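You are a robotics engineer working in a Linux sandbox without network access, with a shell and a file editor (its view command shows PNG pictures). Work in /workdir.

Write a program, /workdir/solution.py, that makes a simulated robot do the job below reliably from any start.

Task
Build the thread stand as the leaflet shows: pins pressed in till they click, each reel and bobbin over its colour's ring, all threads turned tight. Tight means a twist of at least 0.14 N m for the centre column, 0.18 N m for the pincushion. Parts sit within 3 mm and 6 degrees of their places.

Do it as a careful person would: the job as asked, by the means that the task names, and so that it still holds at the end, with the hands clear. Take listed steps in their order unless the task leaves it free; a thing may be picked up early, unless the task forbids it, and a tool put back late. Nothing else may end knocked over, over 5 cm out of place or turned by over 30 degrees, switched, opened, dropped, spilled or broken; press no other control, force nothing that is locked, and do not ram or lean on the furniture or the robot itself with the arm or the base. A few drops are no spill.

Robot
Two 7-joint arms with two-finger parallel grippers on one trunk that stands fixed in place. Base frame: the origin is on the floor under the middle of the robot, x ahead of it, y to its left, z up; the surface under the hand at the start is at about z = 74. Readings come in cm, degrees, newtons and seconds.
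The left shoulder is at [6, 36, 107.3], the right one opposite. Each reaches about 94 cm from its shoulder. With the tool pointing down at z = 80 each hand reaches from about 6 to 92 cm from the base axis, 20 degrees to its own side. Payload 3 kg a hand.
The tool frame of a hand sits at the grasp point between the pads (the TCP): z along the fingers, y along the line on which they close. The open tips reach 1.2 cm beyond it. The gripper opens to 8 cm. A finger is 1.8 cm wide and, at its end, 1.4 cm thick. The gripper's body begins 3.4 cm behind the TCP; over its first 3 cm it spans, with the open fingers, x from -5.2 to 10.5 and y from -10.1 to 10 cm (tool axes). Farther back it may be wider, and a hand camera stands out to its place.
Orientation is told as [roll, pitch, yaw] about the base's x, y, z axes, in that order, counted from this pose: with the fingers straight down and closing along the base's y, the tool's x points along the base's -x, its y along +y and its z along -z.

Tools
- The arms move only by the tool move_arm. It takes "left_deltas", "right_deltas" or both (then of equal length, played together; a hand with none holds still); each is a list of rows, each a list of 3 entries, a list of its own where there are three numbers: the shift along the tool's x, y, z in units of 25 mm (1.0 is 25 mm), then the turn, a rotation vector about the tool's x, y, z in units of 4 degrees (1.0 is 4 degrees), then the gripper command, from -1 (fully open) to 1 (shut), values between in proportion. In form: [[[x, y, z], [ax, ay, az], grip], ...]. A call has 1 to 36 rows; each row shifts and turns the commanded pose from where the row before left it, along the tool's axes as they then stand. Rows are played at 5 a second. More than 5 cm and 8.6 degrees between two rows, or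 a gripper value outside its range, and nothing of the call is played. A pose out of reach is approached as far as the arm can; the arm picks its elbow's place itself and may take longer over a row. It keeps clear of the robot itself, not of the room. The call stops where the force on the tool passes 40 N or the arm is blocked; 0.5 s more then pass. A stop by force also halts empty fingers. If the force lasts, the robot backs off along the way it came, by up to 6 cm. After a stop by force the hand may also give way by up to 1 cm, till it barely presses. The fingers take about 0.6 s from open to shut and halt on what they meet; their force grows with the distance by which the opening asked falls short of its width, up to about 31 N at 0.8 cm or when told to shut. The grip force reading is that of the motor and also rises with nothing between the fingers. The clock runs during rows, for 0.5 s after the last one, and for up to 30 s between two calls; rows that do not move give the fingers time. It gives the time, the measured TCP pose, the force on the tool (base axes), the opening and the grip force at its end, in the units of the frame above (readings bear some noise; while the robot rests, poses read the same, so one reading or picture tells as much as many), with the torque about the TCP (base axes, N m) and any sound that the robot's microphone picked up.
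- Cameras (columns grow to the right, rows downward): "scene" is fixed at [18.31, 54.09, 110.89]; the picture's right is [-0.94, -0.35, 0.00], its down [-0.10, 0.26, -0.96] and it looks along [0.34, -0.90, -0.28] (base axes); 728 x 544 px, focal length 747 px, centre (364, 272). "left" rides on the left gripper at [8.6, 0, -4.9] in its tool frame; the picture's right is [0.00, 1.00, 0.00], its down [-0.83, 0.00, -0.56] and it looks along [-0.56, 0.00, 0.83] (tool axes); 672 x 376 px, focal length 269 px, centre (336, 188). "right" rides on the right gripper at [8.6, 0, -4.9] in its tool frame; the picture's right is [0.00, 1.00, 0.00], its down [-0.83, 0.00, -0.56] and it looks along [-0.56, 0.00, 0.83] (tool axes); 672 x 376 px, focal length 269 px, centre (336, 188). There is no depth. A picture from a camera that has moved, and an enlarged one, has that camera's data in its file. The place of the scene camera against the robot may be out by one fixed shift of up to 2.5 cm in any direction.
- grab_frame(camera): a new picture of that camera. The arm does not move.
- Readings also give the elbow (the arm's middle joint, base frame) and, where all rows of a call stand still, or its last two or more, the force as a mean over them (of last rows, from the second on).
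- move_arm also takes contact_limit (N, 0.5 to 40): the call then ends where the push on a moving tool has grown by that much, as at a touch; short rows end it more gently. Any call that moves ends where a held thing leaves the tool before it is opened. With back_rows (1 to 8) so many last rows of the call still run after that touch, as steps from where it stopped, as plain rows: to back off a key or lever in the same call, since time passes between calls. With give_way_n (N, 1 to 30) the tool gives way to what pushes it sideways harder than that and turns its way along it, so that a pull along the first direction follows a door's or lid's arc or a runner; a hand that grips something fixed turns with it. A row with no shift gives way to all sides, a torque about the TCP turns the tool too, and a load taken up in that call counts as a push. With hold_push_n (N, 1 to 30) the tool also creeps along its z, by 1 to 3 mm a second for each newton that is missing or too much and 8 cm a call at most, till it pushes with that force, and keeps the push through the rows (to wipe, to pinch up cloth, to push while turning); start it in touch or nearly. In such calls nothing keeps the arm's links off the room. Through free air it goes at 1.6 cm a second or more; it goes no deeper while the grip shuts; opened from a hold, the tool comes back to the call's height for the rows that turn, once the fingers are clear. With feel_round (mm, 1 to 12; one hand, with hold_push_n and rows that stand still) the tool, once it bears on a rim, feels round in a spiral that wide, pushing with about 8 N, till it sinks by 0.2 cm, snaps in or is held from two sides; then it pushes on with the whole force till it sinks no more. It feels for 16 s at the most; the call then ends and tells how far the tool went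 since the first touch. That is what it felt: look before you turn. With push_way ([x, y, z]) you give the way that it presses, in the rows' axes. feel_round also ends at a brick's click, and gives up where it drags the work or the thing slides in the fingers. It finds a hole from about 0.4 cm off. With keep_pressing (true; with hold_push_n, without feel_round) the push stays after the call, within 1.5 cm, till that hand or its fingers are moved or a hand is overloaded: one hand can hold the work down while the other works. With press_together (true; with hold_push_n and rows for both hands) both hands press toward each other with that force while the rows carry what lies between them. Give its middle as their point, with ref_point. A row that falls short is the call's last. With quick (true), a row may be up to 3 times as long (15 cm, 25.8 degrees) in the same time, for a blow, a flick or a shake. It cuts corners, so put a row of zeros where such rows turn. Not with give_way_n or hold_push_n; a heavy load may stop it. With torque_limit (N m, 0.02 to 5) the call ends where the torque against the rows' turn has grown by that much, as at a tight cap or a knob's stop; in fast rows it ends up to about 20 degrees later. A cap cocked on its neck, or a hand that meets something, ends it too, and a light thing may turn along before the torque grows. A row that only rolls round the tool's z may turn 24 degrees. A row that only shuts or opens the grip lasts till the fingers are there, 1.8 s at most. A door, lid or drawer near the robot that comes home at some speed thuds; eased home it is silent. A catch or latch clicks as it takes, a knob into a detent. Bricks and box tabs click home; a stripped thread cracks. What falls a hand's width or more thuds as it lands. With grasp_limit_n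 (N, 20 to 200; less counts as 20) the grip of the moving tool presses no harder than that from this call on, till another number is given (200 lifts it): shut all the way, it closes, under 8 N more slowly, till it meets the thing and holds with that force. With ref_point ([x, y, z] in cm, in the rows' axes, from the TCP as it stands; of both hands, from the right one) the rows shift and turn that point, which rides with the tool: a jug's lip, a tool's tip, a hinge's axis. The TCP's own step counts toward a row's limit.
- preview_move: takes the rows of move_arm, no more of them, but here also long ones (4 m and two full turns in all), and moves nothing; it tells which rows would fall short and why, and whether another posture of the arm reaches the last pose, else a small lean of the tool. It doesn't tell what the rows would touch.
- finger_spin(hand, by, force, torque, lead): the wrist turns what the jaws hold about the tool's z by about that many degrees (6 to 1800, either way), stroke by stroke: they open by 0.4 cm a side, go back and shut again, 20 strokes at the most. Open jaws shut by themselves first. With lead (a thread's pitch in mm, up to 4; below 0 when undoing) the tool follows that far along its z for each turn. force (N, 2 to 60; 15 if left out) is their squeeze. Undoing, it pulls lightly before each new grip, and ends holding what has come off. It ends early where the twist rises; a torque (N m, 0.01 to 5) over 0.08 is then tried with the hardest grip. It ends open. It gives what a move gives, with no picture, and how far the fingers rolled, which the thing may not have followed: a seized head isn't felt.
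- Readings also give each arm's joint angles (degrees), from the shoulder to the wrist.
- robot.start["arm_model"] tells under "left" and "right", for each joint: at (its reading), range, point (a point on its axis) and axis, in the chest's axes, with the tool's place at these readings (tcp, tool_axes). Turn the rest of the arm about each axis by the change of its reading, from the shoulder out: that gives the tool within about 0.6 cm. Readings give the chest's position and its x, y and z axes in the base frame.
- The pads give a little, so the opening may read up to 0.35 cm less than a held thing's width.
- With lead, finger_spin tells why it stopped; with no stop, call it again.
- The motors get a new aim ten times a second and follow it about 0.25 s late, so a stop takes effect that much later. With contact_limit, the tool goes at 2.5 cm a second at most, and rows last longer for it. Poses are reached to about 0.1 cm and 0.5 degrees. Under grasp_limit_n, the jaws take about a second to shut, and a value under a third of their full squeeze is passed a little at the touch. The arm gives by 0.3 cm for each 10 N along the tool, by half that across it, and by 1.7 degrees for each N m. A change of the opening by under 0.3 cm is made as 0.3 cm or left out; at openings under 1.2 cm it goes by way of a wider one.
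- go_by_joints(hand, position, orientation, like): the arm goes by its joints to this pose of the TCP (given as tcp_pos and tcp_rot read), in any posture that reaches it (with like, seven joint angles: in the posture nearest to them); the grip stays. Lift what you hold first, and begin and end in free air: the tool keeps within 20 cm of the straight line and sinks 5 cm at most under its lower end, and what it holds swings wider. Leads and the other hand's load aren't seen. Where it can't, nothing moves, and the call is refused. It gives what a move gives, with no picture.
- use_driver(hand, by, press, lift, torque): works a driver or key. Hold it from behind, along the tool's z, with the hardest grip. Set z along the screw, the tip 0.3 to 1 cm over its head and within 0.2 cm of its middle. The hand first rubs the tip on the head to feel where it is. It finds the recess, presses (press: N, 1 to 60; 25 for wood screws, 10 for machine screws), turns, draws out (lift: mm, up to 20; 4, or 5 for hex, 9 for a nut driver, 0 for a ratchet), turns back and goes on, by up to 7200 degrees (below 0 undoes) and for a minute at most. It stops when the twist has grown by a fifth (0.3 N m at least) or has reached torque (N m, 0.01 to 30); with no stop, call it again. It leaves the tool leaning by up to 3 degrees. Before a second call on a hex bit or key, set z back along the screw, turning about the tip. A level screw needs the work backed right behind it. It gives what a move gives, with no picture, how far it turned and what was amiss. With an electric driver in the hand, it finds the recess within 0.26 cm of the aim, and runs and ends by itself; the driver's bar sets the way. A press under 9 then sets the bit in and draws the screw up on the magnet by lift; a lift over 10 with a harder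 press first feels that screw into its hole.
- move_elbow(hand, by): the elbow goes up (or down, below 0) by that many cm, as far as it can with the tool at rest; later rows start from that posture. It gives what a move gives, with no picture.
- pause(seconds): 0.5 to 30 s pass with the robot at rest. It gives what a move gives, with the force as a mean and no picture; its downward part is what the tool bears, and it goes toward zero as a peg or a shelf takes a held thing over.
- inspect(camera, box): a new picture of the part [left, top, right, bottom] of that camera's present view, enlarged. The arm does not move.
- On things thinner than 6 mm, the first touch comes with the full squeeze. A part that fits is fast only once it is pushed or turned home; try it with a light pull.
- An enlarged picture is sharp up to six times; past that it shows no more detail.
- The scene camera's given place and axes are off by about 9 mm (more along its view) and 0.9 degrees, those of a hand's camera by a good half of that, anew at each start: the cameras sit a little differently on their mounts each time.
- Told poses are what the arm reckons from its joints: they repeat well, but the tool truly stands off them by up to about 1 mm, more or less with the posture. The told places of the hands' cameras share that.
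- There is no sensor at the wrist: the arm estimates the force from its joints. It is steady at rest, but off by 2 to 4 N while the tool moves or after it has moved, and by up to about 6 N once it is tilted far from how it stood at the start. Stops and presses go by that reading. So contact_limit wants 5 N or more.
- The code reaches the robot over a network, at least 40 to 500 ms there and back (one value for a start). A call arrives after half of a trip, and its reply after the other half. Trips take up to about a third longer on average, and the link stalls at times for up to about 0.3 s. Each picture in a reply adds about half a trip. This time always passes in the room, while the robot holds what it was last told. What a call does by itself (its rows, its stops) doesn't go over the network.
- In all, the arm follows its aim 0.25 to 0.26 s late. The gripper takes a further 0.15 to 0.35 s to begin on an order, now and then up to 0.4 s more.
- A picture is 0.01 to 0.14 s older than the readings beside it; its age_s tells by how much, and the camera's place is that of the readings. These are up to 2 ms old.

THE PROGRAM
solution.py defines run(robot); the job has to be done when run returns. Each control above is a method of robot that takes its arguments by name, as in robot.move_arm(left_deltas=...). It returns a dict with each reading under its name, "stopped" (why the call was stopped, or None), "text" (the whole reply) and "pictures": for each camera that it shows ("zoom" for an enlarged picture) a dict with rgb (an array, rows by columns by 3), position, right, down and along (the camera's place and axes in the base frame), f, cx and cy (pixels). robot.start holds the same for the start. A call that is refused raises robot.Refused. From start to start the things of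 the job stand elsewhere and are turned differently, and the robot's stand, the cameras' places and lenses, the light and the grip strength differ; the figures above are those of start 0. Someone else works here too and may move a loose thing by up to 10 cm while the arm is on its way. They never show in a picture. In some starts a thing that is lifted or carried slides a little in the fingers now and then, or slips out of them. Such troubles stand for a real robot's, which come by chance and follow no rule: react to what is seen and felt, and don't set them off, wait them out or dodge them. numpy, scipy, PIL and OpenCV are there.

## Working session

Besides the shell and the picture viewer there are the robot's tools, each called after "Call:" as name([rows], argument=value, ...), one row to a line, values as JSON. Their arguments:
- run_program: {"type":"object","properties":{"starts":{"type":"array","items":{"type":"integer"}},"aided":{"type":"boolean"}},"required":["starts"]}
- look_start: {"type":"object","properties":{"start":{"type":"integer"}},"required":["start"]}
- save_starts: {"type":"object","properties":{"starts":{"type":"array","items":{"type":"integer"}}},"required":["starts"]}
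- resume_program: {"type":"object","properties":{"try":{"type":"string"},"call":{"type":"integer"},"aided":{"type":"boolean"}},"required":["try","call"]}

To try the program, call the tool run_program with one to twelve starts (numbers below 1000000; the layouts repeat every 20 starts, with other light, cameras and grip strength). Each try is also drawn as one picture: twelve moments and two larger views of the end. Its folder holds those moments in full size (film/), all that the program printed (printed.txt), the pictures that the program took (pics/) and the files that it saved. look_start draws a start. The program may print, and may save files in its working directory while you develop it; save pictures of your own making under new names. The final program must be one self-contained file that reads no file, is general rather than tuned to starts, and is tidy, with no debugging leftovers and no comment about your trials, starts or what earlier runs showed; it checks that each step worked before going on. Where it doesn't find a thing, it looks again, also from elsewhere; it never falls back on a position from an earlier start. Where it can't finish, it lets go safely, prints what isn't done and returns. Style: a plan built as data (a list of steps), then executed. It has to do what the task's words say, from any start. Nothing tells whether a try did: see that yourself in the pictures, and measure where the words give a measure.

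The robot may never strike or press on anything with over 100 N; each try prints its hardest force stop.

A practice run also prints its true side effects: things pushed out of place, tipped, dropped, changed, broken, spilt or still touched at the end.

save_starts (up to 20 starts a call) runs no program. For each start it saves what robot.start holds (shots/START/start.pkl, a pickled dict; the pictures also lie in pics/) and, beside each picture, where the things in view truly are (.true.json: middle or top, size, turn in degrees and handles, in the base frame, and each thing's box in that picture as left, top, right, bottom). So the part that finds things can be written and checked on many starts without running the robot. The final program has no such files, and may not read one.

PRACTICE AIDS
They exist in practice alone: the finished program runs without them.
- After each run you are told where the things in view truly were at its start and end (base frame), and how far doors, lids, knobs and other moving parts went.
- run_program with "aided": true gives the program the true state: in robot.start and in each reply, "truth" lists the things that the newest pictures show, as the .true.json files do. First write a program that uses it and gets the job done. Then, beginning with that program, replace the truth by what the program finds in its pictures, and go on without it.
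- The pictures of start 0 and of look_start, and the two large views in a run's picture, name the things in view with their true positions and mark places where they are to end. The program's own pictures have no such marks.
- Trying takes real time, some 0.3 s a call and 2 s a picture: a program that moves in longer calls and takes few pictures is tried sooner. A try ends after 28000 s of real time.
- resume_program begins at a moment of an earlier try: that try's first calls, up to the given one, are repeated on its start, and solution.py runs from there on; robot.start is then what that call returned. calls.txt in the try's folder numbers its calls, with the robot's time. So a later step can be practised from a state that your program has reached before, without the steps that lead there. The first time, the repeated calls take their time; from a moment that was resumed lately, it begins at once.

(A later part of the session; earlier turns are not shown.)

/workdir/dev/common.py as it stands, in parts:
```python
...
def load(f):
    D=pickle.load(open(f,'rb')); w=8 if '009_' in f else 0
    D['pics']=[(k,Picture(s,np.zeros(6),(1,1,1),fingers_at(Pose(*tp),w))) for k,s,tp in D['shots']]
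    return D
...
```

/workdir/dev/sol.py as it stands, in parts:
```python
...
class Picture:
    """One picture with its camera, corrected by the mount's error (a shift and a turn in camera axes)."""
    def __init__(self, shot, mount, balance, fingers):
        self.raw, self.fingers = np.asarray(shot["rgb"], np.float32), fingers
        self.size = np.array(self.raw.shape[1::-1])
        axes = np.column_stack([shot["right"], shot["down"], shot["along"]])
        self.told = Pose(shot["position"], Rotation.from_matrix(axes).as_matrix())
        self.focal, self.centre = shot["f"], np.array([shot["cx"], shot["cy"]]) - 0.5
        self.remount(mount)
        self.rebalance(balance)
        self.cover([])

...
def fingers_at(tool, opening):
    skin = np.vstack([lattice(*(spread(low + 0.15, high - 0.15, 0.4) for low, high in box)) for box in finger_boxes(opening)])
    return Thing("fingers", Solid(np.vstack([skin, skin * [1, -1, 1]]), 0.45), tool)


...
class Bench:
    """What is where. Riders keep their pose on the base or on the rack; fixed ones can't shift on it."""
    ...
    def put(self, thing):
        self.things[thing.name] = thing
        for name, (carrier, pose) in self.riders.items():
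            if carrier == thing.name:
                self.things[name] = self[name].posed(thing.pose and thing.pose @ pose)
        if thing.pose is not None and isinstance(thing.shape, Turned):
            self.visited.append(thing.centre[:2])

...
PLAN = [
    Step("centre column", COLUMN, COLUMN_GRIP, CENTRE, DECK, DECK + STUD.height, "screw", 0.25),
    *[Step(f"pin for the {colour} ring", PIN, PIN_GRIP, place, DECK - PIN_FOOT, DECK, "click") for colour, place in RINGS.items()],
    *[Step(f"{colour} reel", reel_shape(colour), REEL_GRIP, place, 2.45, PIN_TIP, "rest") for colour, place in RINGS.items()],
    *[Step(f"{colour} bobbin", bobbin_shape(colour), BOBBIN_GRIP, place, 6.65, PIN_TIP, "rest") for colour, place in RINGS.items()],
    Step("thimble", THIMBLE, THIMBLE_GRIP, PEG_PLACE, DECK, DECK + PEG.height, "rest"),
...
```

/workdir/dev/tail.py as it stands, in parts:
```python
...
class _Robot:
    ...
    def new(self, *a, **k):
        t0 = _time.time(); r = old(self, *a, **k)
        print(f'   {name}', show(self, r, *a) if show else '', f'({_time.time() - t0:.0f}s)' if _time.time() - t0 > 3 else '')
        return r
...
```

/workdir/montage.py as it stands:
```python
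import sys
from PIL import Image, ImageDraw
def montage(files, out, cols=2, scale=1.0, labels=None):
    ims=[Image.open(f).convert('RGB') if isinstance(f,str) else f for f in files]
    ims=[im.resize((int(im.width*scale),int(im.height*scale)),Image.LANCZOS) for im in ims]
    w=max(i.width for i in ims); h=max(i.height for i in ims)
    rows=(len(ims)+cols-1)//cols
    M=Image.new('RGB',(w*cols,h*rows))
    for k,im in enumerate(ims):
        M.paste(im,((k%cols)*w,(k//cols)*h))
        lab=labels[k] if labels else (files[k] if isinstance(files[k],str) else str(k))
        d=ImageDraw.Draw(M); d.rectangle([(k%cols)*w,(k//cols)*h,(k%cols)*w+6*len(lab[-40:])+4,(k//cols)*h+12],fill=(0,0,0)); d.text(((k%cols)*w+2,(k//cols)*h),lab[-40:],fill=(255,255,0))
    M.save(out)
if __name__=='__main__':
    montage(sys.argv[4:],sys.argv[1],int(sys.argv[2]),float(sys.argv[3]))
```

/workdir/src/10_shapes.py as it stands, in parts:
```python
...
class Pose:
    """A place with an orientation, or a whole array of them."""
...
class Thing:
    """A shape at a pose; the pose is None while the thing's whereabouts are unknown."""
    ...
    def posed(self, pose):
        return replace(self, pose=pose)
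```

```bash
cd /workdir && sed -i 's/and .picture. not in l and l.strip()\]/and "picture" not in l and l.strip() and "mean force" not in l and "allow a turn" not in l]/' dev/tail.py && cat > dev/log.sh <<'E'
#!/bin/bash
sed -E 's/ ?\|? ?(left|right)_mean force: \[[^]]*\]//g; s/ ?\|? ?(left|right) joints allow[^]]*\]//g; s/np.float64//g' "$1/printed.txt"
E
chmod +x dev/log.sh; dev/log.sh runs/014_start21 | head -150 | cut -c1-330
```

```text
    1 t1 r move_a3  [39.75 -38.08 107.44] [0.0 0.1 0.0] F[0 -0 0] w7.99 J[-3 -38 -1 154 -0 65 -3]
    2 t2 l move_a3  [53.77 -0.32 109.13] [0.0 0.0 0.1] F[0 0 1] w7.99 J[31 8 7 105 -1 67 38]
    3 t8 l move_a26  [37.99 50.38 107.99] [0.0 0.0 0.1] F[0 -1 -1] w7.99 J[0 -39 -22 151 -15 66 -11]
    4 t11 r move_a8  [40.98 -35.94 106.96] [-0.1 -0.1 0.0] F[0 1 -0] w0.00 J[-1 -36 1 153 1 63 -1]
    5 picture survey/run
    6 t15 r move_a18  [40.95 -3.97 107.04] [-0.1 -0.1 0.0] F[1 -0 -2] w0.00 J[13 -14 28 132 8 60 37]
    7 picture survey/run
   seek base True [66.33 -25.32 74.00] ax[0.00 0.00 1.00] [0.93 0.95 2.00] 
   seek rack True [64.72 -3.44 74.00] ax[0.00 0.00 1.00] [0.63 1.00 2.00] 
   seek leaflet True [79.56 -26.49 74.00] ax[0.00 0.00 1.00] [0.53 0.94 0.94] 
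    8 t24 r move_a15  [56.74 1.63 92.43] [0.2 29.8 0.1] F[1 2 2] w0.00 J[14 42 24 81 1 84 36]
    9 picture look_at/closer_looks
   10 t28 r move_a15  [56.65 -21.41 92.40] [0.2 29.7 0.1] F[1 1 0] w0.00 J[-3 25 18 106 0 79 16]
   11 picture look_at/closer_looks
   12 t32 r move_a15  [56.52 -44.44 92.42] [0.2 29.7 0.1] F[1 1 0] w0.00 J[-17 22 10 109 -7 79 -4]
   13 picture look_at/closer_looks
   14 t36 r move_a12  [68.68 -44.47 95.42] [-0.2 14.9 -0.1] F[-0 -1 -1] w0.00 J[-15 30 10 91 -7 74 -3]
   15 picture look_at/closer_looks
   16 t40 r move_a15  [68.78 -21.49 95.50] [-0.2 15.0 -0.1] F[1 -0 -0] w0.00 J[-2 33 17 88 -6 75 17]
   17 picture look_at/closer_looks
   18 t44 r move_a15  [68.95 1.53 95.45] [-0.2 15.0 -0.2] F[0 -0 -0] w0.00 J[19 54 19 53 -7 88 33]
   19 picture look_at/closer_looks
   20 t48 r move_a17  [64.83 -22.01 86.55] [0.2 -5.1 -64.9] F[1 1 -1] w0.00 J[13 26 1 116 -9 37 86]
   21 picture look_at/calibrate_camera
   22 t52 r move_a17  [64.57 -25.67 93.71] [0.2 14.9 9.8] F[0 0 -1] w0.00 J[-4 26 16 102 -7 68 5]
   23 picture look_at/calibrate_camera
   24 t57 r move_a17  [66.09 -28.95 86.61] [-0.3 -5.2 85.1] F[1 -2 0] w0.00 J[-23 29 30 116 -15 38 -70]
   25 picture look_at/calibrate_camera
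   calibrate_camera right [-0.34 -0.20 -0.18 -0.06 -0.14 -0.26] [1.03 1.00 0.95] base [66.07 -25.78 74.01] 30.5 (8s)
   refit leaflet True [79.22 -26.76 74.00] ax[0.00 0.00 1.00] [0.63 0.94 2.83] 
   refit rack True [64.47 -3.92 74.00] ax[0.00 0.00 1.00] [0.73 0.99 6.25] 
   seek button dish True [65.50 -44.37 74.00] ax[0.00 0.00 1.00] [0.81 0.97 6.13] (4s)
   seek pincushion True [68.57 -53.61 74.00] ax[0.00 0.00 1.00] [0.74 0.94 5.16] 
   seek centre column True [44.89 -51.52 75.58] ax[0.55 0.84 -0.00] [0.66 0.99 3.75] (8s)
   seek green reel True [69.17 0.94 74.00] ax[0.00 0.00 1.00] [0.80 0.85 4.08] 
   seek blue reel True [47.14 -5.92 74.00] ax[0.00 0.00 1.00] [0.85 0.90 4.05] 
   seek yellow reel True [54.76 1.43 74.00] ax[0.00 0.00 1.00] [0.83 0.95 5.23] 
   seek red reel True [82.88 1.83 74.00] ax[0.00 0.00 1.00] [0.76 0.83 2.19] 
   seek green bobbin True [84.34 -5.59 74.91] ax[-0.06 -0.98 0.19] [0.76 1.00 0.60] (21s)
   seek blue bobbin True [59.73 -10.82 74.00] ax[0.00 0.00 1.00] [0.82 0.78 8.32] 
   seek yellow bobbin True [50.85 -11.45 74.00] ax[0.00 0.00 1.00] [0.75 0.78 5.67] 
   seek red bobbin True [56.00 -44.82 74.00] ax[0.00 0.00 1.00] [0.85 0.99 6.31] 
   seek thimble True [59.36 -54.32 74.00] ax[0.00 0.00 1.00] [0.88 0.95 4.90] 
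   26 t92 r move_a22  [38.05 -50.36 108.05] [0.2 -0.2 0.0] F[0 1 -2] w0.00 J[-43 -38 17 151 12 66 -34]
   27 t100 l move_a36  [65.14 -20.30 85.68] [0.0 -14.9 -80.8] F[-0 1 -0] w7.99 J[41 60 2 60 10 49 -45]
   28 picture look_at/calibrate_camera
   29 t104 l move_a12  [60.41 -20.08 91.87] [0.2 -5.0 -45.9] F[1 -2 0] w7.99 J[52 50 -10 66 8 59 -4]
   30 picture look_at/calibrate_camera
   31 t107 l move_a12  [60.51 -24.81 85.67] [-0.1 -14.9 -10.7] F[-1 -0 1] w7.99 J[61 62 -19 60 9 49 37]
   32 picture look_at/calibrate_camera
   calibrate_camera left [0.40 0.10 -0.10 -0.61 -0.14 -0.09] [0.98 1.00 1.06] base [66.08 -25.88 74.02] 30.5 (8s)
=== centre column call 32 wall 114
   next_move centre column right cost 3.6 yaw 57 tilt 45 roll 0 RELAY [51.60 -36.59 74.00] ax[0.00 0.00 1.00] (4s)
   33 t133 l move_a36  [38.09 50.39 107.96] [0.2 -0.1 0.0] F[0 -1 -1] w7.99 J[16 -44 -35 150 -25 70 -2]
   34 t134 l move_a2  [38.09 50.38 107.96] [0.2 0.0 0.0] F[0 -1 -1] w7.99 J[16 -44 -35 150 -25 70 -2]
   35 t138 r move_a18  [48.16 -46.68 80.18] [0.2 45.0 56.5] F[0 2 1] w4.45 J[-32 30 31 129 -56 70 -16]
   36 picture pick/new
   refit centre column True [44.88 -51.52 75.58] ax[0.55 0.84 -0.00] [0.81 0.97 0.91] 
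   37 t140 r move_a3  [48.16 -46.68 80.18] [0.2 45.0 56.5] F[0 2 1] w4.45 J[-32 30 31 129 -56 70 -16]
   38 t143 r move_a9 {'contact_limit': 10} [48.18 -46.64 76.18] [0.3 45.0 56.9] F[3 -0 0] w4.45 J[-30 36 28 127 -59 69 -13]
   39 t145 r move_a3  [48.18 -46.64 76.18] [0.3 45.0 56.9] F[3 -0 0] w2.29 J[-30 36 28 127 -59 69 -13]
   pick centre column held [3.74 0.00 4.59] ax[-0.71 -0.00 -0.70] (13s)
   40 t152 r move_a31  [51.65 -37.26 81.14] [0.0 -45.3 90.4] F[0 0 -1] w2.29 J[-87 59 64 137 -20 37 -100]
   41 picture line_up/engage
   measure_load [3.73 0.01 4.62] ax[-0.70 -0.00 -0.71] [0.58 1.00 0.47] 
   42 t155 r move_a4  [51.68 -37.18 80.49] [0.2 -44.8 90.2] F[-0 -1 -1] w2.27 J[-86 59 63 137 -20 36 -99]
   43 t156 r move_a3  [51.68 -37.18 80.49] [0.2 -44.9 90.2] F[-0 -1 -1] w2.29 J[-86 59 63 137 -20 36 -99]
   44 t157 r move_a3  [51.62 -37.22 80.48] [0.2 -44.9 90.2] F[-0 -1 -1] w2.27 J[-86 59 63 137 -20 36 -99]
   45 t159 r move_a6 {'contact_limit': 7} [51.59 -37.22 79.93] [0.2 -45.0 90.2] F[-1 -1 4] w2.27 J[-86 60 62 137 -20 36 -100]
   lower above 0.03 lead 0.00 gap -0.10 
   46 t161 r move_a3  [51.59 -37.23 79.93] [0.2 -44.9 90.2] F[-0 -1 0] w4.37 J[-86 59 62 137 -20 36 -100]
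   next_move centre column right cost 1.6 yaw 0 tilt 0 roll 0 direct 
   47 t168 r move_a31  [51.68 -36.64 86.72] [-0.1 -0.1 0.3] F[1 -0 -1] w4.37 J[-54 11 51 145 -18 29 12]
   48 picture pick/new
   refit centre column True [51.58 -36.61 74.00] ax[0.00 0.00 1.00] [0.71 1.00 1.00] 
   49 t170 r move_a3  [51.68 -36.64 86.71] [-0.1 -0.1 -0.2] F[1 -1 -1] w4.37 J[-54 11 50 145 -18 29 12]
   50 t173 r move_a9 {'contact_limit': 10} [51.59 -36.66 82.68] [-0.1 -0.1 -0.2] F[1 -1 -1] w4.37 J[-46 18 41 144 -30 24 21]
   51 t175 r move_a3  [51.63 -36.69 82.67] [-0.1 -0.1 -0.2] F[0 -0 -1] w3.06 J[-46 18 41 144 -30 25 21]
   pick centre column held [0.07 0.00 8.67] ax[-0.00 -0.00 -1.00] (6s)
   52 t179 r move_a16  [66.21 -25.95 87.58] [-0.2 -0.2 0.2] F[1 -1 -1] w3.06 J[-30 34 42 113 -32 45 30]
   53 picture line_up/engage
   measure_load [0.09 0.06 8.67] ax[-0.00 -0.00 -1.00] [0.76 1.00 0.86] 
   track_stand True [66.04 -25.76 74.02] 30.4 [0.63 0.45] [0.82 1.00] [0.00 0.00] 
   54 t182 r move_a4  [66.24 -25.88 86.85] [-0.2 -0.2 0.2] F[0 -1 -0] w3.06 J[-29 34 41 112 -32 45 30]
   55 t183 r move_a3  [66.15 -25.85 86.83] [-0.2 -0.2 0.2] F[0 -1 -0] w3.06 J[-29 34 41 113 -32 45 30]
   56 t186 r move_a12 {'contact_limit': 7} [66.11 -25.84 85.40] [-0.1 -0.3 0.2] F[-1 -1 0] w3.08 J[-28 36 40 113 -33 43 31] | stopped in row 10 (right hand): the force on the tool changed by as much as was asked; the commanded pose now lies on the row's line, as far along as the tool got
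   57 t187 r pause {'seconds': 0.8} [66.12 -25.84 85.40] [-0.1 -0.2 0.2] F[-2 -0 0] w3.08 J[-28 36 40 113 -33 43 31]
   lower above 0.51 lead 1.40 gap 0.00 
   58 t241 r finger {'by': 720, 'force': 20, 'torque': 0.25, 'lead': 1.25} [66.06 -25.85 85.06] [-0.1 -0.3 -0.7] F[-0 1 1] w4.81 J[8 28 2 115 -2 37 12] | fingers rolled: 720.0 | strokes: 6
   59 t304 r finger {'by': 720, 'force': 20, 'torque': 0.25, 'lead': 1.25} [66.09 -25.86 84.86] [-0.8 0.1 -11.3] F[1 1 -0] w4.81 J[10 29 -1 114 -0 38 22] | fingers rolled: 693.0 | strokes: 7 | stopped: the twist at the wrist rose to the torque asked for
   60 t305 r move_a3  [66.08 -25.86 84.86] [-0.8 0.1 -11.3] F[0 1 -0] w4.41 J[10 29 -1 114 -0 38 22]
   61 t307 r move_a6  [66.08 -25.83 88.32] [-0.8 0.1 -11.3] F[0 -1 -1] w4.41 J[11 25 -1 114 -0 42 21]
   62 picture is_seated/attempt
   track_stand True [66.09 -25.78 74.02] 30.5 [0.68 0.48] [0.73 1.00] [0.00 0.00] 
seated? Match(edges=(0.7584900134976154), colour=(0.9848558789207822), shown=(0.9999999999999996)) [-0.    0.   -0.02]
=== pin for the green ring call 62 wall 220
   next_move pin for the green ring right cost 1.8 yaw 50 tilt 0 roll 0 direct 
   63 t312 r move_a17  [64.50 -11.40 85.19] [-0.2 0.1 49.7] F[-0 0 0] w1.82 J[12 32 12 108 -10 41 -21]
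   64 picture pick/new
   refit pin for the green ring True [64.51 -11.33 74.50] ax[0.00 0.00 1.00] [0.66 1.00 1.00] 
   65 t314 r move_a3  [64.52 -11.33 85.16] [-0.2 0.2 49.7] F[-0 -0 -0] w1.82 J[12 32 12 108 -10 41 -20]
   66 t317 r move_a9 {'contact_limit': 10} [64.52 -11.31 81.22] [-0.2 0.1 49.7] F[0 0 0] w1.82 J[13 37 11 107 -11 37 -20]
   67 t319 r move_a3  [64.50 -11.30 81.10] [-0.2 0.1 49.7] F[0 0 0] w0.47 J[13 37 11 107 -11 37 -20]
   pick pin for the green ring held [0.00 0.00 6.60] ax[0.00 -0.00 -1.00] (5s)
   68 t323 r move_a15  [73.26 -25.64 83.96] [-0.4 0.1 39.8] F[1 -0 -1] w0.47 J[2 40 7 96 -7 44 -27]
   69 picture line_up/engage
   measure_load [0.03 0.03 6.60] ax[-0.01 -0.00 -1.00] [0.65 1.00 0.80] 
   track_stand True [66.08 -25.83 74.02] 30.8 [0.44 0.31] [0.26 0.32] [0.00 0.00] [0.00 0.00] 
   70 t325 r move_a4  [73.25 -25.78 83.28] [-0.2 -0.3 39.8] F[0 1 -0] w0.47 J[2 40 8 96 -7 43 -27]
   71 t327 r move_a10 {'contact_limit': 7} [73.24 -25.77 82.30] [-0.2 -0.3 39.8] F[0 1 -0] w0.47 J[2 42 7 96 -7 42 -27] | stopped in row 7 (right hand): the force on the tool changed by as much as was asked; the commanded pose now lies on the row's line, as far along as the tool got
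   72 t329 r pause {'seconds': 0.8} [73.25 -25.77 82.31] [-0.1 -0.3 39.8] F[-0 1 -1] w0.47 J[2 42 7 96 -7 43 -27]
   lower above 0.59 lead 1.10 gap 0.00 
   73 t331 r move_a8 {'hold_push_n': 20} [73.42 -25.68 81.68] [-0.2 -0.4 39.8] F[-4 1 19] w0.47 J[2 42 7 95 -7 42 -27] | heard: snap
   74 t333 r move_a3  [73.46 -25.70 81.61] [-0.1 -0.3 39.8] F[0 1 0] w1.76 J[2 43 7 95 -7 42 -27]
   75 t335 r move_a6  [73.27 -25.81 84.03] [-0.1 -0.3 39.8] F[1 -0 -2] w1.76 J[2 40 8 96 -7 44 -27]
   76 picture is_seated/attempt
   track_stand True [66.07 -25.81 74.02] 30.7 [0.49 0.35] [0.28 0.27] [0.00 0.00] [0.00 0.00] 
seated? Match(edges=(0.7742661450137484), colour=(1.0), shown=(0.9494949494949496)) [ 0.01 -0.    0.07]
=== pin for the blue ring call 76 wall 238
   next_move pin for the blue ring right cost 1.8 yaw 100 tilt -0 roll 0 direct 
   77 t340 r move_a16  [64.50 -6.35 85.20] [-0.5 0.0 99.6] F[0 -0 0] w1.76 J[8 37 21 103 -18 44 -61]
   78 picture pick/new
   refit pin for the blue ring True [64.46 -6.31 74.50] ax[0.00 0.00 1.00] [0.69 1.00 1.00] 
   79 t342 r move_a3  [64.50 -6.26 85.22] [-0.5 0.0 99.6] F[0 0 0] w1.76 J[8 37 21 103 -18 44 -61]
   80 t345 r move_a9 {'contact_limit': 10} [64.47 -6.22 81.25] [-0.5 0.0 99.7] F[0 -0 1] w1.76 J[9 41 20 102 -20 40 -60]
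   81 t346 r move_a3  [64.46 -6.23 81.25] [-0.4 0.0 99.7] F[-0 -0 1] w0.47 J[9 41 20 102 -20 40 -60]
   pick pin for the blue ring held [0.08 0.00 6.75] ax[-0.00 -0.01 -1.00] (5s)
   82 t350 r move_a14  [69.47 -19.39 84.18] [-0.5 0.0 100.3] F[0 0 0] w0.47 J[-3 38 20 103 -18 42 -75]
   83 picture line_up/engage
   measure_load [0.09 -0.02 6.75] ax[0.01 -0.01 -1.00] [0.69 1.00 0.80] 
   track_stand True [66.11 -25.80 74.02] 30.9 [0.26 0.18] [0.39 0.33] [0.00 0.00] [0.00 0.00] [0.00 0.00] 
   84 t352 r move_a4  [69.49 -19.39 83.48] [-0.5 0.0 100.3] F[-0 0 1] w0.47 J[-3 38 19 102 -18 42 -74]
   85 t355 r move_a11 {'contact_limit': 7} [69.47 -19.37 82.32] [-0.7 0.1 100.2] F[0 1 1] w0.47 J[-3 40 19 102 -19 40 -74] | stopped in row 10 (right hand): the force on the tool changed by as much as was asked; the commanded pose now lies on the row's line, as far along as the tool got
   86 t356 r pause {'seconds': 0.8} [69.47 -19.36 82.32] [-0.7 0.2 100.2] F[-0 0 1] w0.47 J[-3 40 19 102 -19 40 -74]
   lower above 0.45 lead 1.10 gap 0.00 (3s)
   87 t359 r move_a8 {'hold_push_n': 20} [69.59 -19.35 81.83] [-0.7 0.3 100.2] F[-5 -2 20] w0.49 J[-2 40 18 102 -19 40 -74] | heard: snap
   88 t361 r move_a3  [69.52 -19.37 81.83] [-0.7 0.2 100.2] F[1 0 0] w1.76 J[-3 40 19 102 -19 40 -74]
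   89 t363 r move_a6  [69.53 -19.31 84.21] [-0.7 0.2 100.2] F[0 1 -1] w1.76 J[-3 38 20 103 -18 42 -74]
   90 picture is_seated/attempt
   track_stand True [66.10 -25.79 74.02] 30.9 [0.30 0.21] [0.33 0.28] [0.00 0.00] [0.00 0.00] [0.00 0.00] 
seated? Match(edges=(0.6981424280006356), colour=(1.0), shown=(0.9494949494949496)) [ 0.   -0.    0.08]
=== pin for the yellow ring call 90 wall 258
   next_move pin for the yellow ring right cost 1.8 yaw 130 tilt -0 roll 0 direct 
   91 t368 r move_a15  [64.45 -1.47 85.24] [0.0 -0.2 129.8] F[-1 0 0] w1.76 J[8 42 27 96 -24 48 -85]
   92 picture pick/new
   refit pin for the yellow ring True [64.42 -1.33 74.50] ax[0.00 0.00 1.00] [0.83 1.00 1.00] 
   93 t370 r move_a3  [64.43 -1.42 85.26] [0.0 -0.2 129.8] F[-1 -0 0] w1.76 J[8 42 27 96 -24 48 -85]
   94 t373 r move_a9 {'contact_limit': 10} [64.44 -1.42 81.27] [0.0 -0.2 129.8] F[-0 1 0] w1.76 J[9 46 25 95 -25 45 -84]
   95 t374 r move_a3  [64.44 -1.42 81.28] [0.0 -0.2 129.8] F[-0 1 0] w0.47 J[9 46 25 95 -25 45 -84]
   pick pin for the yellow ring held [-0.06 0.00 6.78] ax[-0.00 -0.00 -1.00] (5s)
```

View /workdir/runs/014_start21/film.png

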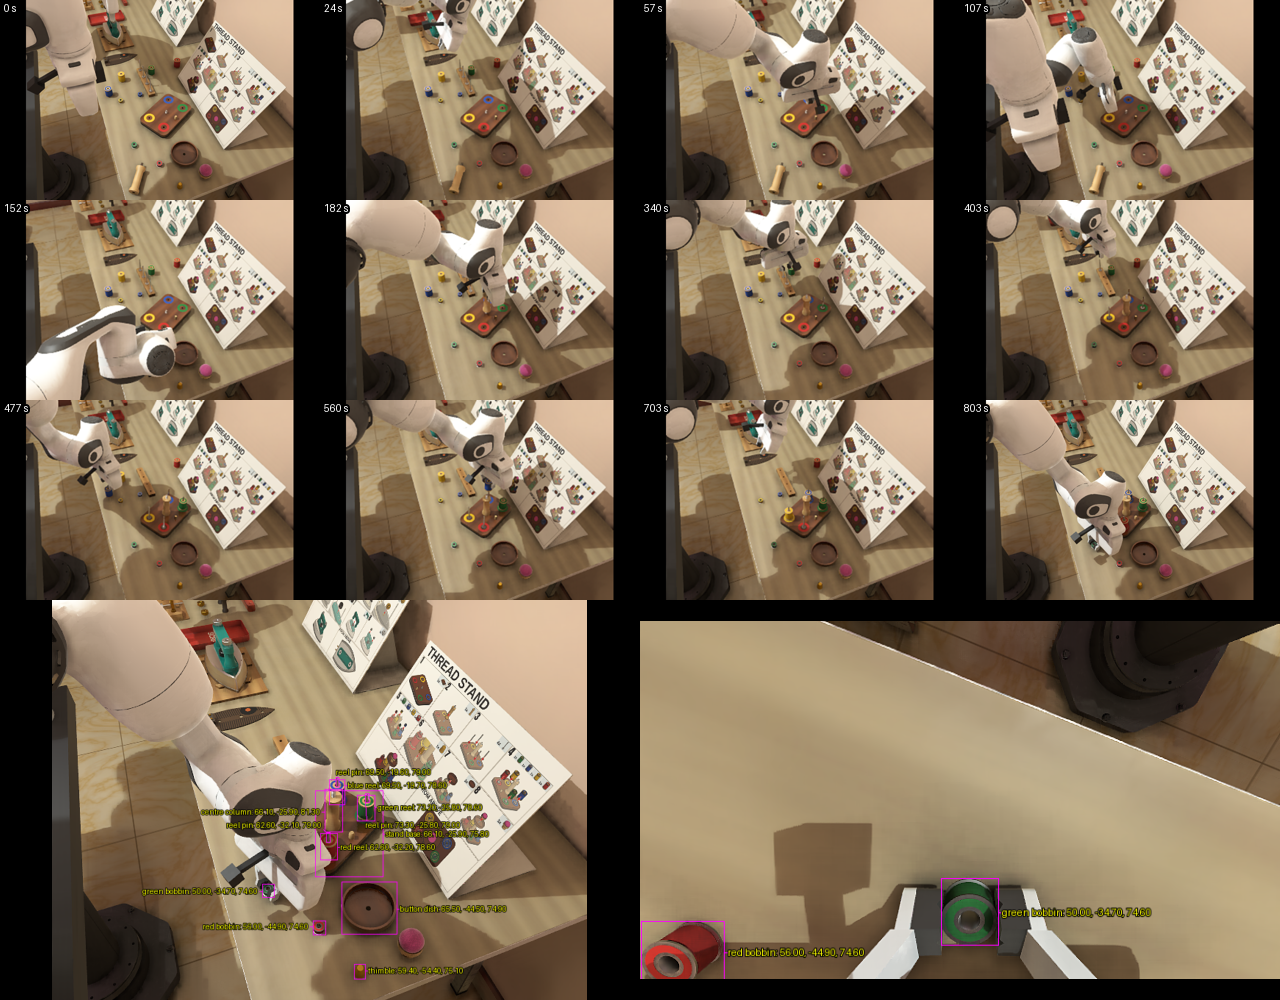

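```bash
cd /workdir && dev/log.sh runs/014_start21 | sed -n '150,400p' | grep -v ' move_a3 \| pause ' | cut -c1-210
```

```text
   pick pin for the yellow ring held [-0.06 0.00 6.78] ax[-0.00 -0.00 -1.00] (5s)
   96 t379 r move_a18  [58.98 -25.99 84.26] [-0.1 -0.3 140.4] F[0 -1 -1] w0.47 J[-21 24 30 129 -22 32 -115]
   97 picture line_up/engage
   measure_load [0.04 -0.07 6.78] ax[-0.00 0.00 -1.00] [0.82 1.00 0.80] 
   track_stand True [66.08 -25.80 74.02] 30.2 [0.25 0.18] [0.47 0.43] [0.00 0.00] [0.00 0.00] [0.00 0.00] [0.00 0.00] 
   98 t381 r move_a4  [58.86 -25.91 83.52] [-0.1 -0.3 140.4] F[-0 -1 -1] w0.47 J[-20 25 29 129 -22 32 -114]
  102 t388 r move_a11 {'contact_limit': 7} [58.82 -25.80 82.49] [0.0 -0.3 140.4] F[-0 0 -3] w0.47 J[-19 26 28 128 -24 30 -113] | stopped in row 9 (right hand): the force on the tool changed by as much as was as
   lower above 0.59 lead 1.10 gap 0.00 (3s)
  104 t391 r move_a8 {'hold_push_n': 20} [58.95 -25.81 81.88] [0.1 -0.1 140.4] F[-7 -2 20] w0.47 J[-18 27 27 128 -25 30 -112] | heard: snap
  106 t396 r move_a6  [58.80 -25.80 84.52] [0.2 -0.1 140.4] F[1 2 -2] w1.76 J[-20 23 30 129 -22 33 -114]
  107 picture is_seated/attempt
   track_stand True [66.08 -25.81 74.02] 30.1 [0.30 0.22] [0.38 0.34] [0.00 0.00] [0.00 0.00] [0.00 0.00] [0.00 0.00] 
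seated? Match(edges=(0.7334295787873766), colour=(1.0), shown=(0.9494949494949496)) [0.01 0.02 0.13]
=== pin for the red ring call 107 wall 282
   next_move pin for the red ring right cost 1.9 yaw 20 tilt 0 roll 0 direct 
  108 t403 r move_a24  [64.45 3.55 85.30] [0.0 0.0 20.2] F[0 0 -0] w1.76 J[27 43 9 88 -8 49 18]
  109 picture pick/new
   refit pin for the red ring True [64.50 3.64 74.50] ax[0.00 0.00 1.00] [0.59 1.00 1.00] 
  111 t407 r move_a9 {'contact_limit': 10} [64.55 3.66 81.29] [0.0 0.0 20.2] F[-0 -1 0] w1.76 J[27 47 8 87 -9 46 19]
   pick pin for the red ring held [0.06 0.00 6.79] ax[-0.00 0.00 -1.00] (6s)
  113 t418 r move_a36  [62.66 -32.06 84.19] [0.0 0.0 20.2] F[-0 2 -0] w0.47 J[1 24 3 123 -2 33 -15]
  115 picture line_up/engage
   measure_load [0.03 0.05 6.79] ax[0.01 0.00 -1.00] [0.69 1.00 0.80] 
   track_stand True [66.08 -25.77 74.02] 30.5 [0.69 0.50] [0.48 0.44] [0.00 0.00] [0.48 0.49] [0.00 0.00] [0.58 0.93] [0.00 0.00] 
  116 t422 r move_a4  [62.65 -32.08 83.47] [0.1 0.0 20.2] F[0 1 0] w0.47 J[1 25 2 123 -2 32 -15]
  117 t425 r move_a10 {'contact_limit': 7} [62.68 -32.09 82.43] [0.1 0.0 20.2] F[-0 1 0] w0.47 J[1 26 2 123 -2 31 -15] | stopped in row 8 (right hand): the force on the tool changed by as much as was asked; the
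   lower above 0.52 lead 1.10 gap 0.00 (4s)
  119 t428 r move_a8 {'hold_push_n': 20} [62.87 -32.01 81.86] [0.0 -0.3 20.1] F[-2 1 19] w0.47 J[1 27 2 123 -2 30 -15] | heard: snap
  121 t433 r move_a6  [62.69 -32.04 84.41] [0.3 0.1 20.1] F[1 -1 -0] w1.76 J[1 24 3 123 -2 33 -15]
  122 picture is_seated/attempt
   track_stand True [66.08 -25.76 74.02] 30.5 [0.71 0.51] [0.34 0.29] [0.00 0.00] [0.14 0.11] [0.00 0.00] [0.58 0.62] [0.00 0.00] 
seated? Match(edges=(0.766404843433423), colour=(1.0), shown=(0.9494949494949496)) [ 0.   -0.01  0.12]
=== green reel call 122 wall 311
   next_move green reel right cost 2.5 yaw 140 tilt -0 roll 0 direct 
  123 t442 r move_a32  [69.10 0.98 81.66] [0.1 0.1 140.1] F[1 -1 0] w4.37 J[13 54 24 79 -24 52 -98]
  124 picture pick/new
   refit green reel True [69.17 0.93 74.00] ax[0.00 0.00 1.00] [0.86 0.84 1.00] 
  126 t446 r move_a9 {'contact_limit': 10} [69.18 0.96 77.75] [0.1 0.1 140.1] F[-0 1 1] w4.37 J[14 58 22 77 -25 50 -97]
   pick green reel held [0.00 0.00 3.76] ax[0.00 0.00 -1.00] (7s)
  128 t453 r move_a20  [73.26 -25.67 87.74] [0.2 0.2 140.8] F[0 1 -0] w3.04 J[-12 39 24 96 -20 50 -120]
  129 picture line_up/engage
   measure_load [-0.04 -0.09 3.77] ax[0.00 0.01 -1.00] [0.83 1.00 0.94] 
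   track_stand True [66.06 -25.75 74.02] 30.5 [0.75 0.55] [0.36 0.35] [0.74 1.00] [0.00 0.00] [0.80 0.77] [0.72 0.88] [0.31 0.30] [0.00 0.00] 
  130 t457 r move_a4  [73.22 -25.78 87.04] [0.2 0.2 140.8] F[0 2 0] w3.04 J[-12 39 24 96 -20 49 -120]
  131 t465 r move_a36 {'contact_limit': 7} [73.16 -25.77 80.25] [0.2 0.2 140.8] F[0 0 1] w3.04 J[-10 46 22 95 -23 44 -118]
   lower above 0.02 lead 6.30 gap 0.10 (6s)
  133 t468 r move_a6  [73.20 -25.77 83.69] [0.2 0.2 140.8] F[-0 1 -2] w4.45 J[-11 43 23 96 -22 46 -119]
  134 picture is_seated/attempt
   track_stand True [66.05 -25.77 74.02] 30.5 [0.30 0.22] [0.21 0.22] [0.75 1.00] [0.32 0.32] [0.17 0.21] [0.00 0.00] [0.00 0.00] [0.00 0.00] 
seated? Match(edges=(0.8395036477233389), colour=(1.0000000283831643), shown=(0.8999999999999996)) [-0.05  0.04  0.01]
=== blue reel call 134 wall 337
   next_move blue reel right cost 2.5 yaw 20 tilt 0 roll 0 direct 
  135 t477 r move_a31  [47.05 -6.01 81.67] [-0.3 0.1 20.1] F[0 1 -0] w4.45 J[24 21 11 135 -10 25 24]
  136 picture pick/new
   refit blue reel True [47.15 -5.90 74.00] ax[0.00 0.00 1.00] [0.84 0.84 1.00] 
  138 t482 r move_a9 {'contact_limit': 10} [47.05 -5.99 77.66] [-0.3 0.1 20.1] F[0 0 0] w4.45 J[26 27 9 134 -13 20 26]
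   pick blue reel held [-0.13 0.00 3.66] ax[0.00 -0.01 -1.00] (7s)
  140 t488 r move_a20  [69.41 -19.57 87.55] [-0.5 0.0 20.7] F[0 1 -2] w3.04 J[7 32 8 103 -7 45 -2]
  141 picture line_up/engage
   measure_load [-0.39 0.10 3.80] ax[0.01 -0.00 -1.00] [0.88 1.00 0.93] 
   track_stand True [66.04 -25.73 74.02] 30.2 [0.27 0.19] [0.24 0.22] [0.00 0.00] [0.78 0.77] [0.17 0.30] [0.00 0.00] [0.00 0.00] [0.00 0.00] 
  146 t497 r move_a35 {'contact_limit': 7} [69.35 -19.76 86.46] [-0.4 0.9 20.8] F[0 1 1] w3.04 J[7 34 8 102 -7 45 -2] | stopped in row 6 (right hand): the force on the tool changed by as much as was asked; the 
   lower above 6.19 lead 6.30 gap 0.10 (3s)
  148 t500 r move_a5  [69.26 -19.79 87.89] [-0.4 0.9 20.8] F[0 2 -0] w3.04 J[7 32 8 103 -6 46 -2]
  149 picture line_up/engage
   measure_load [-0.42 0.08 3.79] ax[0.01 -0.00 -1.00] [0.90 1.00 0.91] 
   track_stand True [66.04 -25.74 74.02] 30.4 [0.26 0.19] [0.22 0.22] [0.00 0.00] [0.76 0.78] [0.20 0.30] [0.00 0.00] [0.00 0.00] [0.00 0.00] 
  150 t503 r move_a4  [69.18 -19.69 87.06] [0.0 0.6 20.8] F[-0 0 0] w3.04 J[7 33 8 103 -6 45 -2]
  153 t508 r move_a36 {'contact_limit': 7} [69.32 -19.68 86.46] [0.0 0.6 20.7] F[-0 -0 -0] w3.04 J[7 34 8 103 -6 45 -2] | stopped in row 7 (right hand): the force on the tool changed by as much as was asked; th
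   lower above 6.19 lead 6.30 gap 0.10 (3s)
  155 t526 r move_a4 {'hold_push_n': 8, 'feel_round': 4} [69.30 -19.70 86.43] [-0.1 0.2 20.8] F[-1 1 6] w3.04 J[7 33 8 103 -6 44 -2] | the right tool went since the first touch: [-0.02, -0.06, 0.0]
  156 t528 r move_a5  [69.24 -19.79 87.48] [0.3 0.6 20.9] F[-0 1 -0] w3.04 J[7 32 8 103 -6 46 -3]
  157 picture line_up/engage
   measure_load [-0.41 0.07 3.78] ax[0.01 -0.00 -1.00] [0.89 1.00 0.92] 
   track_stand True [66.04 -25.75 74.02] 30.2 [0.23 0.16] [0.25 0.24] [0.00 0.00] [0.75 0.74] [0.20 0.27] [0.00 0.00] [0.00 0.00] [0.00 0.00] 
  159 t533 r move_a36 {'contact_limit': 7} [69.35 -19.66 86.44] [-0.1 1.0 20.9] F[-1 0 1] w3.04 J[7 34 8 102 -6 45 -2] | stopped in row 7 (right hand): the force on the tool changed by as much as was asked; the
   lower above 6.18 lead 6.30 gap 0.10 (4s)
  161 t552 r move_a4 {'hold_push_n': 8, 'feel_round': 4} [69.35 -19.61 86.45] [-0.5 0.7 21.0] F[-2 0 6] w3.04 J[8 34 8 103 -7 45 -2] | the right tool went since the first touch: [-0.02, 0.05, 0.0]
  162 t553 r move_a5  [69.24 -19.60 87.45] [-0.5 0.7 21.0] F[-1 0 -1] w3.04 J[8 32 8 103 -7 46 -2]
  163 picture line_up/engage
   measure_load [-0.39 0.07 3.78] ax[0.01 -0.00 -1.00] [0.88 1.00 0.91] 
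   track_stand True [66.04 -25.75 74.02] 30.2 [0.24 0.17] [0.23 0.22] [0.00 0.00] [0.79 0.74] [0.20 0.27] [0.00 0.00] [0.00 0.00] [0.00 0.00] 
  165 t558 r move_a36 {'contact_limit': 7} [69.38 -19.69 86.45] [-0.2 1.1 21.0] F[0 -0 0] w3.04 J[8 34 8 102 -6 45 -2] | stopped in row 7 (right hand): the force on the tool changed by as much as was asked; the
   lower above 6.19 lead 6.30 gap 0.10 (3s)
  167 t577 r move_a4 {'hold_push_n': 8, 'feel_round': 4} [69.44 -19.70 86.44] [0.2 0.6 21.1] F[-0 1 10] w3.04 J[7 34 8 102 -6 45 -3] | the right tool went since the first touch: [0.07, -0.01, -0.01]
  168 t579 r move_a5  [69.30 -19.72 87.49] [-0.2 1.0 21.0] F[0 0 -1] w3.04 J[7 33 8 102 -6 46 -3]
blue reel: the blue reel doesn't go in
  169 t581 r move_a8  [69.30 -19.72 87.77] [0.1 0.8 20.2] F[-0 0 0] w3.04 J[7 32 8 103 -6 46 -2]
  170 picture line_up/engage
   measure_load [-0.40 0.09 3.78] ax[0.01 -0.00 -1.00] [0.88 1.00 0.93] 
   track_stand True [66.04 -25.76 74.02] 30.3 [0.26 0.19] [0.22 0.24] [0.00 0.00] [0.76 0.79] [0.18 0.30] [0.00 0.00] [0.00 0.00] [0.00 0.00] 
  171 t584 r move_a4  [69.27 -19.72 87.10] [0.1 0.8 20.2] F[-0 0 1] w3.04 J[7 33 8 103 -6 46 -2]
  172 t586 r move_a36 {'contact_limit': 7} [69.36 -19.69 86.45] [0.0 0.5 20.2] F[-1 0 1] w3.04 J[8 34 8 103 -6 45 -2] | stopped in row 7 (right hand): the force on the tool changed by as much as was asked; the 
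   lower above 6.20 lead 6.30 gap 0.10 (3s)
  174 t589 r move_a5  [69.31 -19.73 87.91] [0.0 0.6 20.2] F[-1 -0 -1] w3.04 J[7 32 8 103 -6 46 -2]
  175 picture line_up/engage
   measure_load [-0.37 0.09 3.77] ax[0.01 -0.00 -1.00] [0.90 1.00 0.93] 
   track_stand True [66.05 -25.75 74.02] 30.3 [0.28 0.20] [0.28 0.27] [0.00 0.00] [0.76 0.79] [0.19 0.30] [0.00 0.00] [0.00 0.00] [0.00 0.00] 
  176 t592 r move_a4  [69.25 -19.74 87.03] [0.0 1.2 20.2] F[-0 0 -0] w3.04 J[8 33 8 102 -6 46 -2]
  180 t598 r move_a36 {'contact_limit': 7} [69.34 -19.70 86.47] [0.0 1.3 20.2] F[-0 1 -0] w3.04 J[8 34 8 102 -6 46 -2] | stopped in row 6 (right hand): the force on the tool changed by as much as was asked; the
   lower above 6.22 lead 6.30 gap 0.10 (3s)
  182 t616 r move_a4 {'hold_push_n': 8, 'feel_round': 4} [69.54 -19.75 86.44] [0.1 0.9 20.3] F[-0 2 6] w3.04 J[8 34 8 102 -6 45 -2] | the right tool went since the first touch: [0.09, -0.06, 0.0]
  183 t618 r move_a5  [69.41 -19.79 87.50] [0.1 0.9 20.3] F[0 0 -2] w3.04 J[7 33 8 102 -6 46 -2]
  184 picture line_up/engage
   measure_load [-0.38 0.10 3.78] ax[0.02 -0.00 -1.00] [0.89 1.00 0.93] 
   track_stand True [66.04 -25.73 74.02] 30.1 [0.25 0.18] [0.23 0.23] [0.00 0.00] [0.77 0.77] [0.17 0.30] [0.00 0.00] [0.00 0.00] [0.00 0.00] 
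  187 t630 r move_a36 {'contact_limit': 7} [69.34 -19.68 80.37] [-0.2 0.8 20.3] F[5 1 3] w3.04 J[8 40 6 102 -7 39 -1]
   lower above 0.12 lead 6.30 gap 0.10 (9s)
  189 t634 r move_a6  [69.24 -19.70 83.75] [0.1 1.1 19.8] F[-1 0 -0] w4.45 J[8 36 7 102 -6 43 -2]
  190 picture is_seated/attempt
   track_stand True [66.05 -25.77 74.02] 30.4 [0.18 0.13] [0.23 0.24] [0.00 0.00] [0.20 0.21] [0.02 0.02] [0.00 0.00] [0.00 0.00] [0.00 0.00] 
seated? Match(edges=(0.7987637726138108), colour=(0.8275862300190432), shown=(0.9209876543209874)) [-0.07 -0.06 -0.06]
=== yellow reel call 190 wall 514
   next_move yellow reel right cost 2.5 yaw 140 tilt -0 roll 0 direct 
  191 t642 r move_a26  [54.76 1.45 81.70] [0.3 -0.3 139.7] F[0 0 -0] w4.45 J[8 38 30 111 -29 39 -84]
  192 picture pick/new
   refit yellow reel True [54.81 1.46 74.00] ax[0.00 0.00 1.00] [0.88 0.94 1.00] 
  194 t646 r move_a9 {'contact_limit': 10} [54.82 1.40 77.68] [0.3 -0.3 139.7] F[0 0 1] w4.45 J[10 43 27 109 -32 36 -82]
   pick yellow reel held [-0.03 0.00 3.67] ax[-0.01 0.01 -1.00] (6s)
  196 t653 r move_a19  [58.77 -25.84 87.57] [0.6 -0.6 139.8] F[-1 2 -0] w3.11 J[-24 20 34 129 -18 37 -116]
  197 picture line_up/engage
   measure_load [-0.04 -0.08 3.69] ax[-0.00 0.01 -1.00] [0.86 0.92 0.96] 
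   track_stand True [66.08 -25.82 74.02] 30.0 [0.20 0.14] [0.26 0.23] [0.00 0.00] [0.00 0.00] [0.00 0.00] [0.00 0.00] [0.70 0.79] [0.00 0.00] 
  198 t656 r move_a4  [58.72 -25.91 86.87] [0.4 -0.2 139.3] F[0 1 1] w3.11 J[-23 20 33 129 -19 36 -115]
  200 t665 r move_a36 {'contact_limit': 7} [58.85 -25.89 80.15] [0.4 -0.2 139.3] F[0 1 2] w3.11 J[-18 30 27 127 -28 29 -109]
   lower above -0.00 lead 6.30 gap 0.10 (6s)
  202 t669 r move_a6  [58.84 -25.90 83.60] [0.4 -0.2 139.3] F[-1 -0 -1] w4.41 J[-21 25 30 128 -24 32 -112]
  203 picture is_seated/attempt
   track_stand True [66.09 -25.83 74.02] 30.4 [0.12 0.09] [0.24 0.23] [0.00 0.00] [0.00 0.00] [0.00 0.00] [0.00 0.00] [0.20 0.18] [0.00 0.00] 
seated? Match(edges=(0.8861176444927268), colour=(0.8723174454200836), shown=(0.9087499999999996)) [-0.08  0.04 -0.01]
=== red reel call 203 wall 538
   next_move red reel right cost 5.5 yaw 170 tilt 32 roll 0 direct 
  204 t676 r move_a26  [82.80 1.82 81.63] [0.0 32.2 170.1] F[0 0 -0] w4.41 J[21 71 14 51 -51 40 -113]
  205 picture pick/new
   refit red reel True [82.85 1.80 74.00] ax[0.00 0.00 1.00] [0.86 1.00 1.00] 
   refit green bobbin False [84.34 -5.59 74.91] ax[-0.06 -0.98 0.19] [0.15 0.05 1.00] 
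   seek green bobbin False None 
  206 t685 r move_a27  [77.27 -8.81 96.11] [-0.1 5.2 20.9] F[0 1 0] w4.41 J[17 53 7 52 -6 80 2]
  207 picture look_at/find
  208 t688 r move_a10  [78.86 -10.81 92.08] [0.0 0.2 41.0] F[-0 1 -0] w4.41 J[11 52 13 62 -11 67 -17]
  209 picture look_at/find
   seek green bobbin False None 
  210 t695 r move_a15  [77.48 -3.76 92.10] [-0.3 0.2 -19.0] F[-1 -0 1] w4.41 J[22 56 4 54 -3 70 45]
  211 picture look_at/find
   seek green bobbin False None (4s)
  212 t703 r move_a15  [56.37 1.00 92.26] [-0.3 30.3 0.0] F[1 -1 0] w4.41 J[20 40 15 82 7 85 32]
  213 picture look_at/closer_looks
  214 t708 r move_a15  [56.48 -21.92 92.31] [-0.3 30.3 0.0] F[-1 1 1] w4.41 J[6 24 8 106 4 79 13]
  215 picture look_at/closer_looks
  216 t712 r move_a15  [56.66 -45.00 92.43] [-0.3 30.3 0.0] F[0 0 1] w4.41 J[-7 22 -1 108 -4 79 -7]
  217 picture look_at/closer_looks
  218 t715 r move_a12  [68.81 -44.86 95.40] [-0.3 15.2 0.0] F[-1 0 -0] w4.41 J[-7 30 -0 90 -2 74 -7]
  219 picture look_at/closer_looks
  220 t719 r move_a15  [68.64 -21.87 95.27] [-0.4 15.2 0.0] F[1 -0 -0] w4.41 J[7 32 6 88 -0 75 13]
  221 picture look_at/closer_looks
  222 t723 r move_a15  [68.53 1.14 95.21] [-0.4 15.2 0.0] F[1 -2 -0] w4.41 J[24 52 10 56 -0 86 30]
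  223 picture look_at/closer_looks
   seek green bobbin True [50.05 -34.58 75.18] ax[0.00 0.00 -1.00] [0.81 0.60 2.00] (20s)
red reel: not in the expected place: green bobbin
   next_move red reel right cost 5.5 yaw 170 tilt 32 roll 0 direct 
  224 t750 r move_a29  [82.77 1.83 81.60] [0.4 32.0 170.4] F[0 2 -1] w4.41 J[21 71 15 51 -51 41 -113]
  225 picture pick/new
   refit red reel True [82.84 1.80 74.00] ax[0.00 0.00 1.00] [0.87 1.00 1.00] 
  227 t755 r move_a9 {'contact_limit': 10} [82.72 1.87 77.66] [0.4 32.0 170.4] F[0 1 -0] w4.41 J[22 77 14 45 -51 40 -113]
   pick red reel held [-1.84 0.00 3.17] ax[0.53 0.01 -0.85] (10s)
  229 t768 r move_a36  [70.51 -29.63 88.60] [-0.3 0.1 2.6] F[-1 2 -2] w3.08 J[2 30 4 105 -3 45 5]
  230 t772 r move_a20  [62.58 -32.24 87.70] [0.3 31.5 -79.0] F[-2 0 0] w3.08 J[-4 24 0 116 38 55 49]
  231 picture line_up/engage
   measure_load [-1.75 -0.01 3.17] ax[0.54 0.01 -0.84] [0.89 1.00 0.95] 
   track_stand True [66.06 -25.77 74.02] 30.6 [0.24 0.17] [0.47 0.42] [0.87 1.00] [0.00 0.00] [0.00 0.00] [0.31 0.23] [0.00 0.00] [0.00 0.00] 
  232 t775 r move_a4  [62.58 -32.26 86.92] [0.5 32.3 -78.9] F[-2 0 0] w3.08 J[-6 25 3 116 38 54 48]
  233 t783 r move_a36 {'contact_limit': 7} [62.64 -32.30 80.17] [0.4 32.3 -78.9] F[-2 1 4] w3.08 J[-7 34 4 114 41 49 44]
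   lower above 0.09 lead 6.30 gap 0.10 (6s)
  235 t787 r move_a6  [62.65 -32.32 83.51] [0.4 32.3 -78.9] F[1 -1 -1] w4.37 J[-6 29 3 116 40 51 46]
  236 picture is_seated/attempt
   track_stand True [66.06 -25.75 74.02] 30.5 [0.11 0.08] [0.20 0.22] [0.85 1.00] [0.00 0.00] [0.00 0.00] [0.26 0.32] [0.00 0.00] [0.00 0.00] 
seated? Match(edges=(0.9131243892399404), colour=(1.0000000281153985), shown=(0.9157894736842104)) [ 0.08 -0.08 -0.02]
=== green bobbin call 236 wall 628
   next_move green bobbin right cost 3.5 yaw 30 tilt 22 roll 0 direct 
  237 t795 r move_a28  [50.09 -34.71 79.55] [-0.2 22.5 30.1] F[0 0 1] w3.28 J[-0 22 5 133 -16 46 -13]
  238 picture pick/new
   refit green bobbin True [49.94 -34.57 75.18] ax[0.00 -0.00 -1.00] [0.86 0.93 1.00] 
  239 t798 r move_a9  [50.01 -34.66 79.54] [-0.2 22.5 20.7] F[1 -0 -1] w3.28 J[-1 23 4 132 -12 47 -8]
  240 t801 r move_a9 {'contact_limit': 10} [49.95 -34.68 75.51] [-0.3 22.5 20.8] F[1 1 1] w3.28 J[-0 29 4 131 -13 43 -7]
   pick green bobbin held [-0.15 0.00 0.29] ax[-0.38 0.00 0.92] (7s)
green bobbin: there is no place to put the green bobbin down
green bobbin: there is no place to put the green bobbin down
green bobbin: there is no place to put the green bobbin down
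green bobbin: there is no place to put the green bobbin down
green bobbin: there is no place to put the green bobbin down
green bobbin: there is no place to put the green bobbin down
green bobbin: there is no place to put the green bobbin down
green bobbin: there is no place to put the green bobbin down
green bobbin: there is no place to put the green bobbin down
green bobbin: there is no place to put the green bobbin down
Traceback (most recent call last):
  File "solution.py", line 1622, in run
    try: _run(_Robot(robot))
         ~~~~^^^^^^^^^^^^^^^
  File "solution.py", line 1542, in run
    job.carry_out(step)
    ~~~~~~~~~~~~~^^^^^^
  File "solution.py", line 1618, in _c
    return _co(self, step)
  File "solution.py", line 1531, in carry_out
    raise Trouble(f"the {step.part} could not be fitted")
<run_path>.Trouble: the green bobbin could not be fitted
```

```bash
cd /workdir && ls runs/014_start21 | head -20; ls runs/014_start21/pics | head -20; cat >> dev/common.py <<'E'

def recs(run):
    import json
    run=glob.glob(f'/workdir/runs/{run}*')[0]; out={}
    for r in pickle.load(open(run+'/recs.pkl','rb')):
        r['dir']=run; out[r['n']]=r
    files={}
    for j in glob.glob(run+'/pics/*.json'):
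        if 'true' in j: continue
        d=json.load(open(j)); files[(tuple(d['position']),round(d['f'],1),d.get('age_s'))]=j[:-5]+'.png'
    for r in out.values():
        s=r['shot']; r['file']=files.get((tuple(s['position']),round(s['f'],1),s.get('age_s')))
    return out
def rec_pic(r,mount=None,balance=None):
    shot=dict(r['shot'],rgb=np.array(Image.open(r['file']).convert('RGB')))
    return Picture(shot,r['mount'] if mount is None else mount,r['balance'] if balance is None else balance,fingers_at(Pose(*r['tool']),r['width']))
def rec_bench(r):
    b=Bench([Thing(s.part,s.shape) for s in PLAN])
    for n,p in r['things'].items(): b.put(b[n].posed(p and Pose(*p)))
    b.riders={n:(c,Pose(*p)) for n,(c,p) in r['riders'].items()}; b.fixed=set(r['fixed'])
    return b
def rec_load(r,b): return r['load'] and b[r['load'][0]].posed(Pose(*r['load'][1]))
E
cat > dev/ov.py <<'E'
# ov.py RUN n1 n2 ... : grid of overlay pictures
import sys,glob
from PIL import Image
run=glob.glob(f'/workdir/runs/{sys.argv[1]}*')[0]; ns=[int(a) for a in sys.argv[2:]]
ims=[Image.open(f'{run}/o{n:03d}.jpg') for n in ns]; cols=1 if len(ims)==1 else 2 if len(ims)<=6 else 3
w,h=(1008,564) if cols<3 else (672,376)
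G=Image.new('RGB',(w*cols,h*((len(ims)+cols-1)//cols)))
for i,m in enumerate(ims): G.paste(m.resize((w,h),Image.LANCZOS),(i%cols*w,i//cols*h))
G.save('/workdir/pics/a.png')
E
python dev/ov.py 014 19 41 53 69 83 90
```

```text
calls.txt
film
film.png
o005.jpg
o007.jpg
o009.jpg
o011.jpg
o013.jpg
o015.jpg
o017.jpg
o019.jpg
o021.jpg
o023.jpg
o025.jpg
o028.jpg
o030.jpg
o032.jpg
o036.jpg
o041.jpg
o048.jpg
000_left.json
000_left.png
000_right.json
000_right.png
000_scene.json
000_scene.png
006_right.json
006_right.png
009_right.json
009_right.png
012_right.json
012_right.png
014_right.json
014_right.png
017_right.json
017_right.png
019_right.json
019_right.png
022_right.json
022_right.png
```

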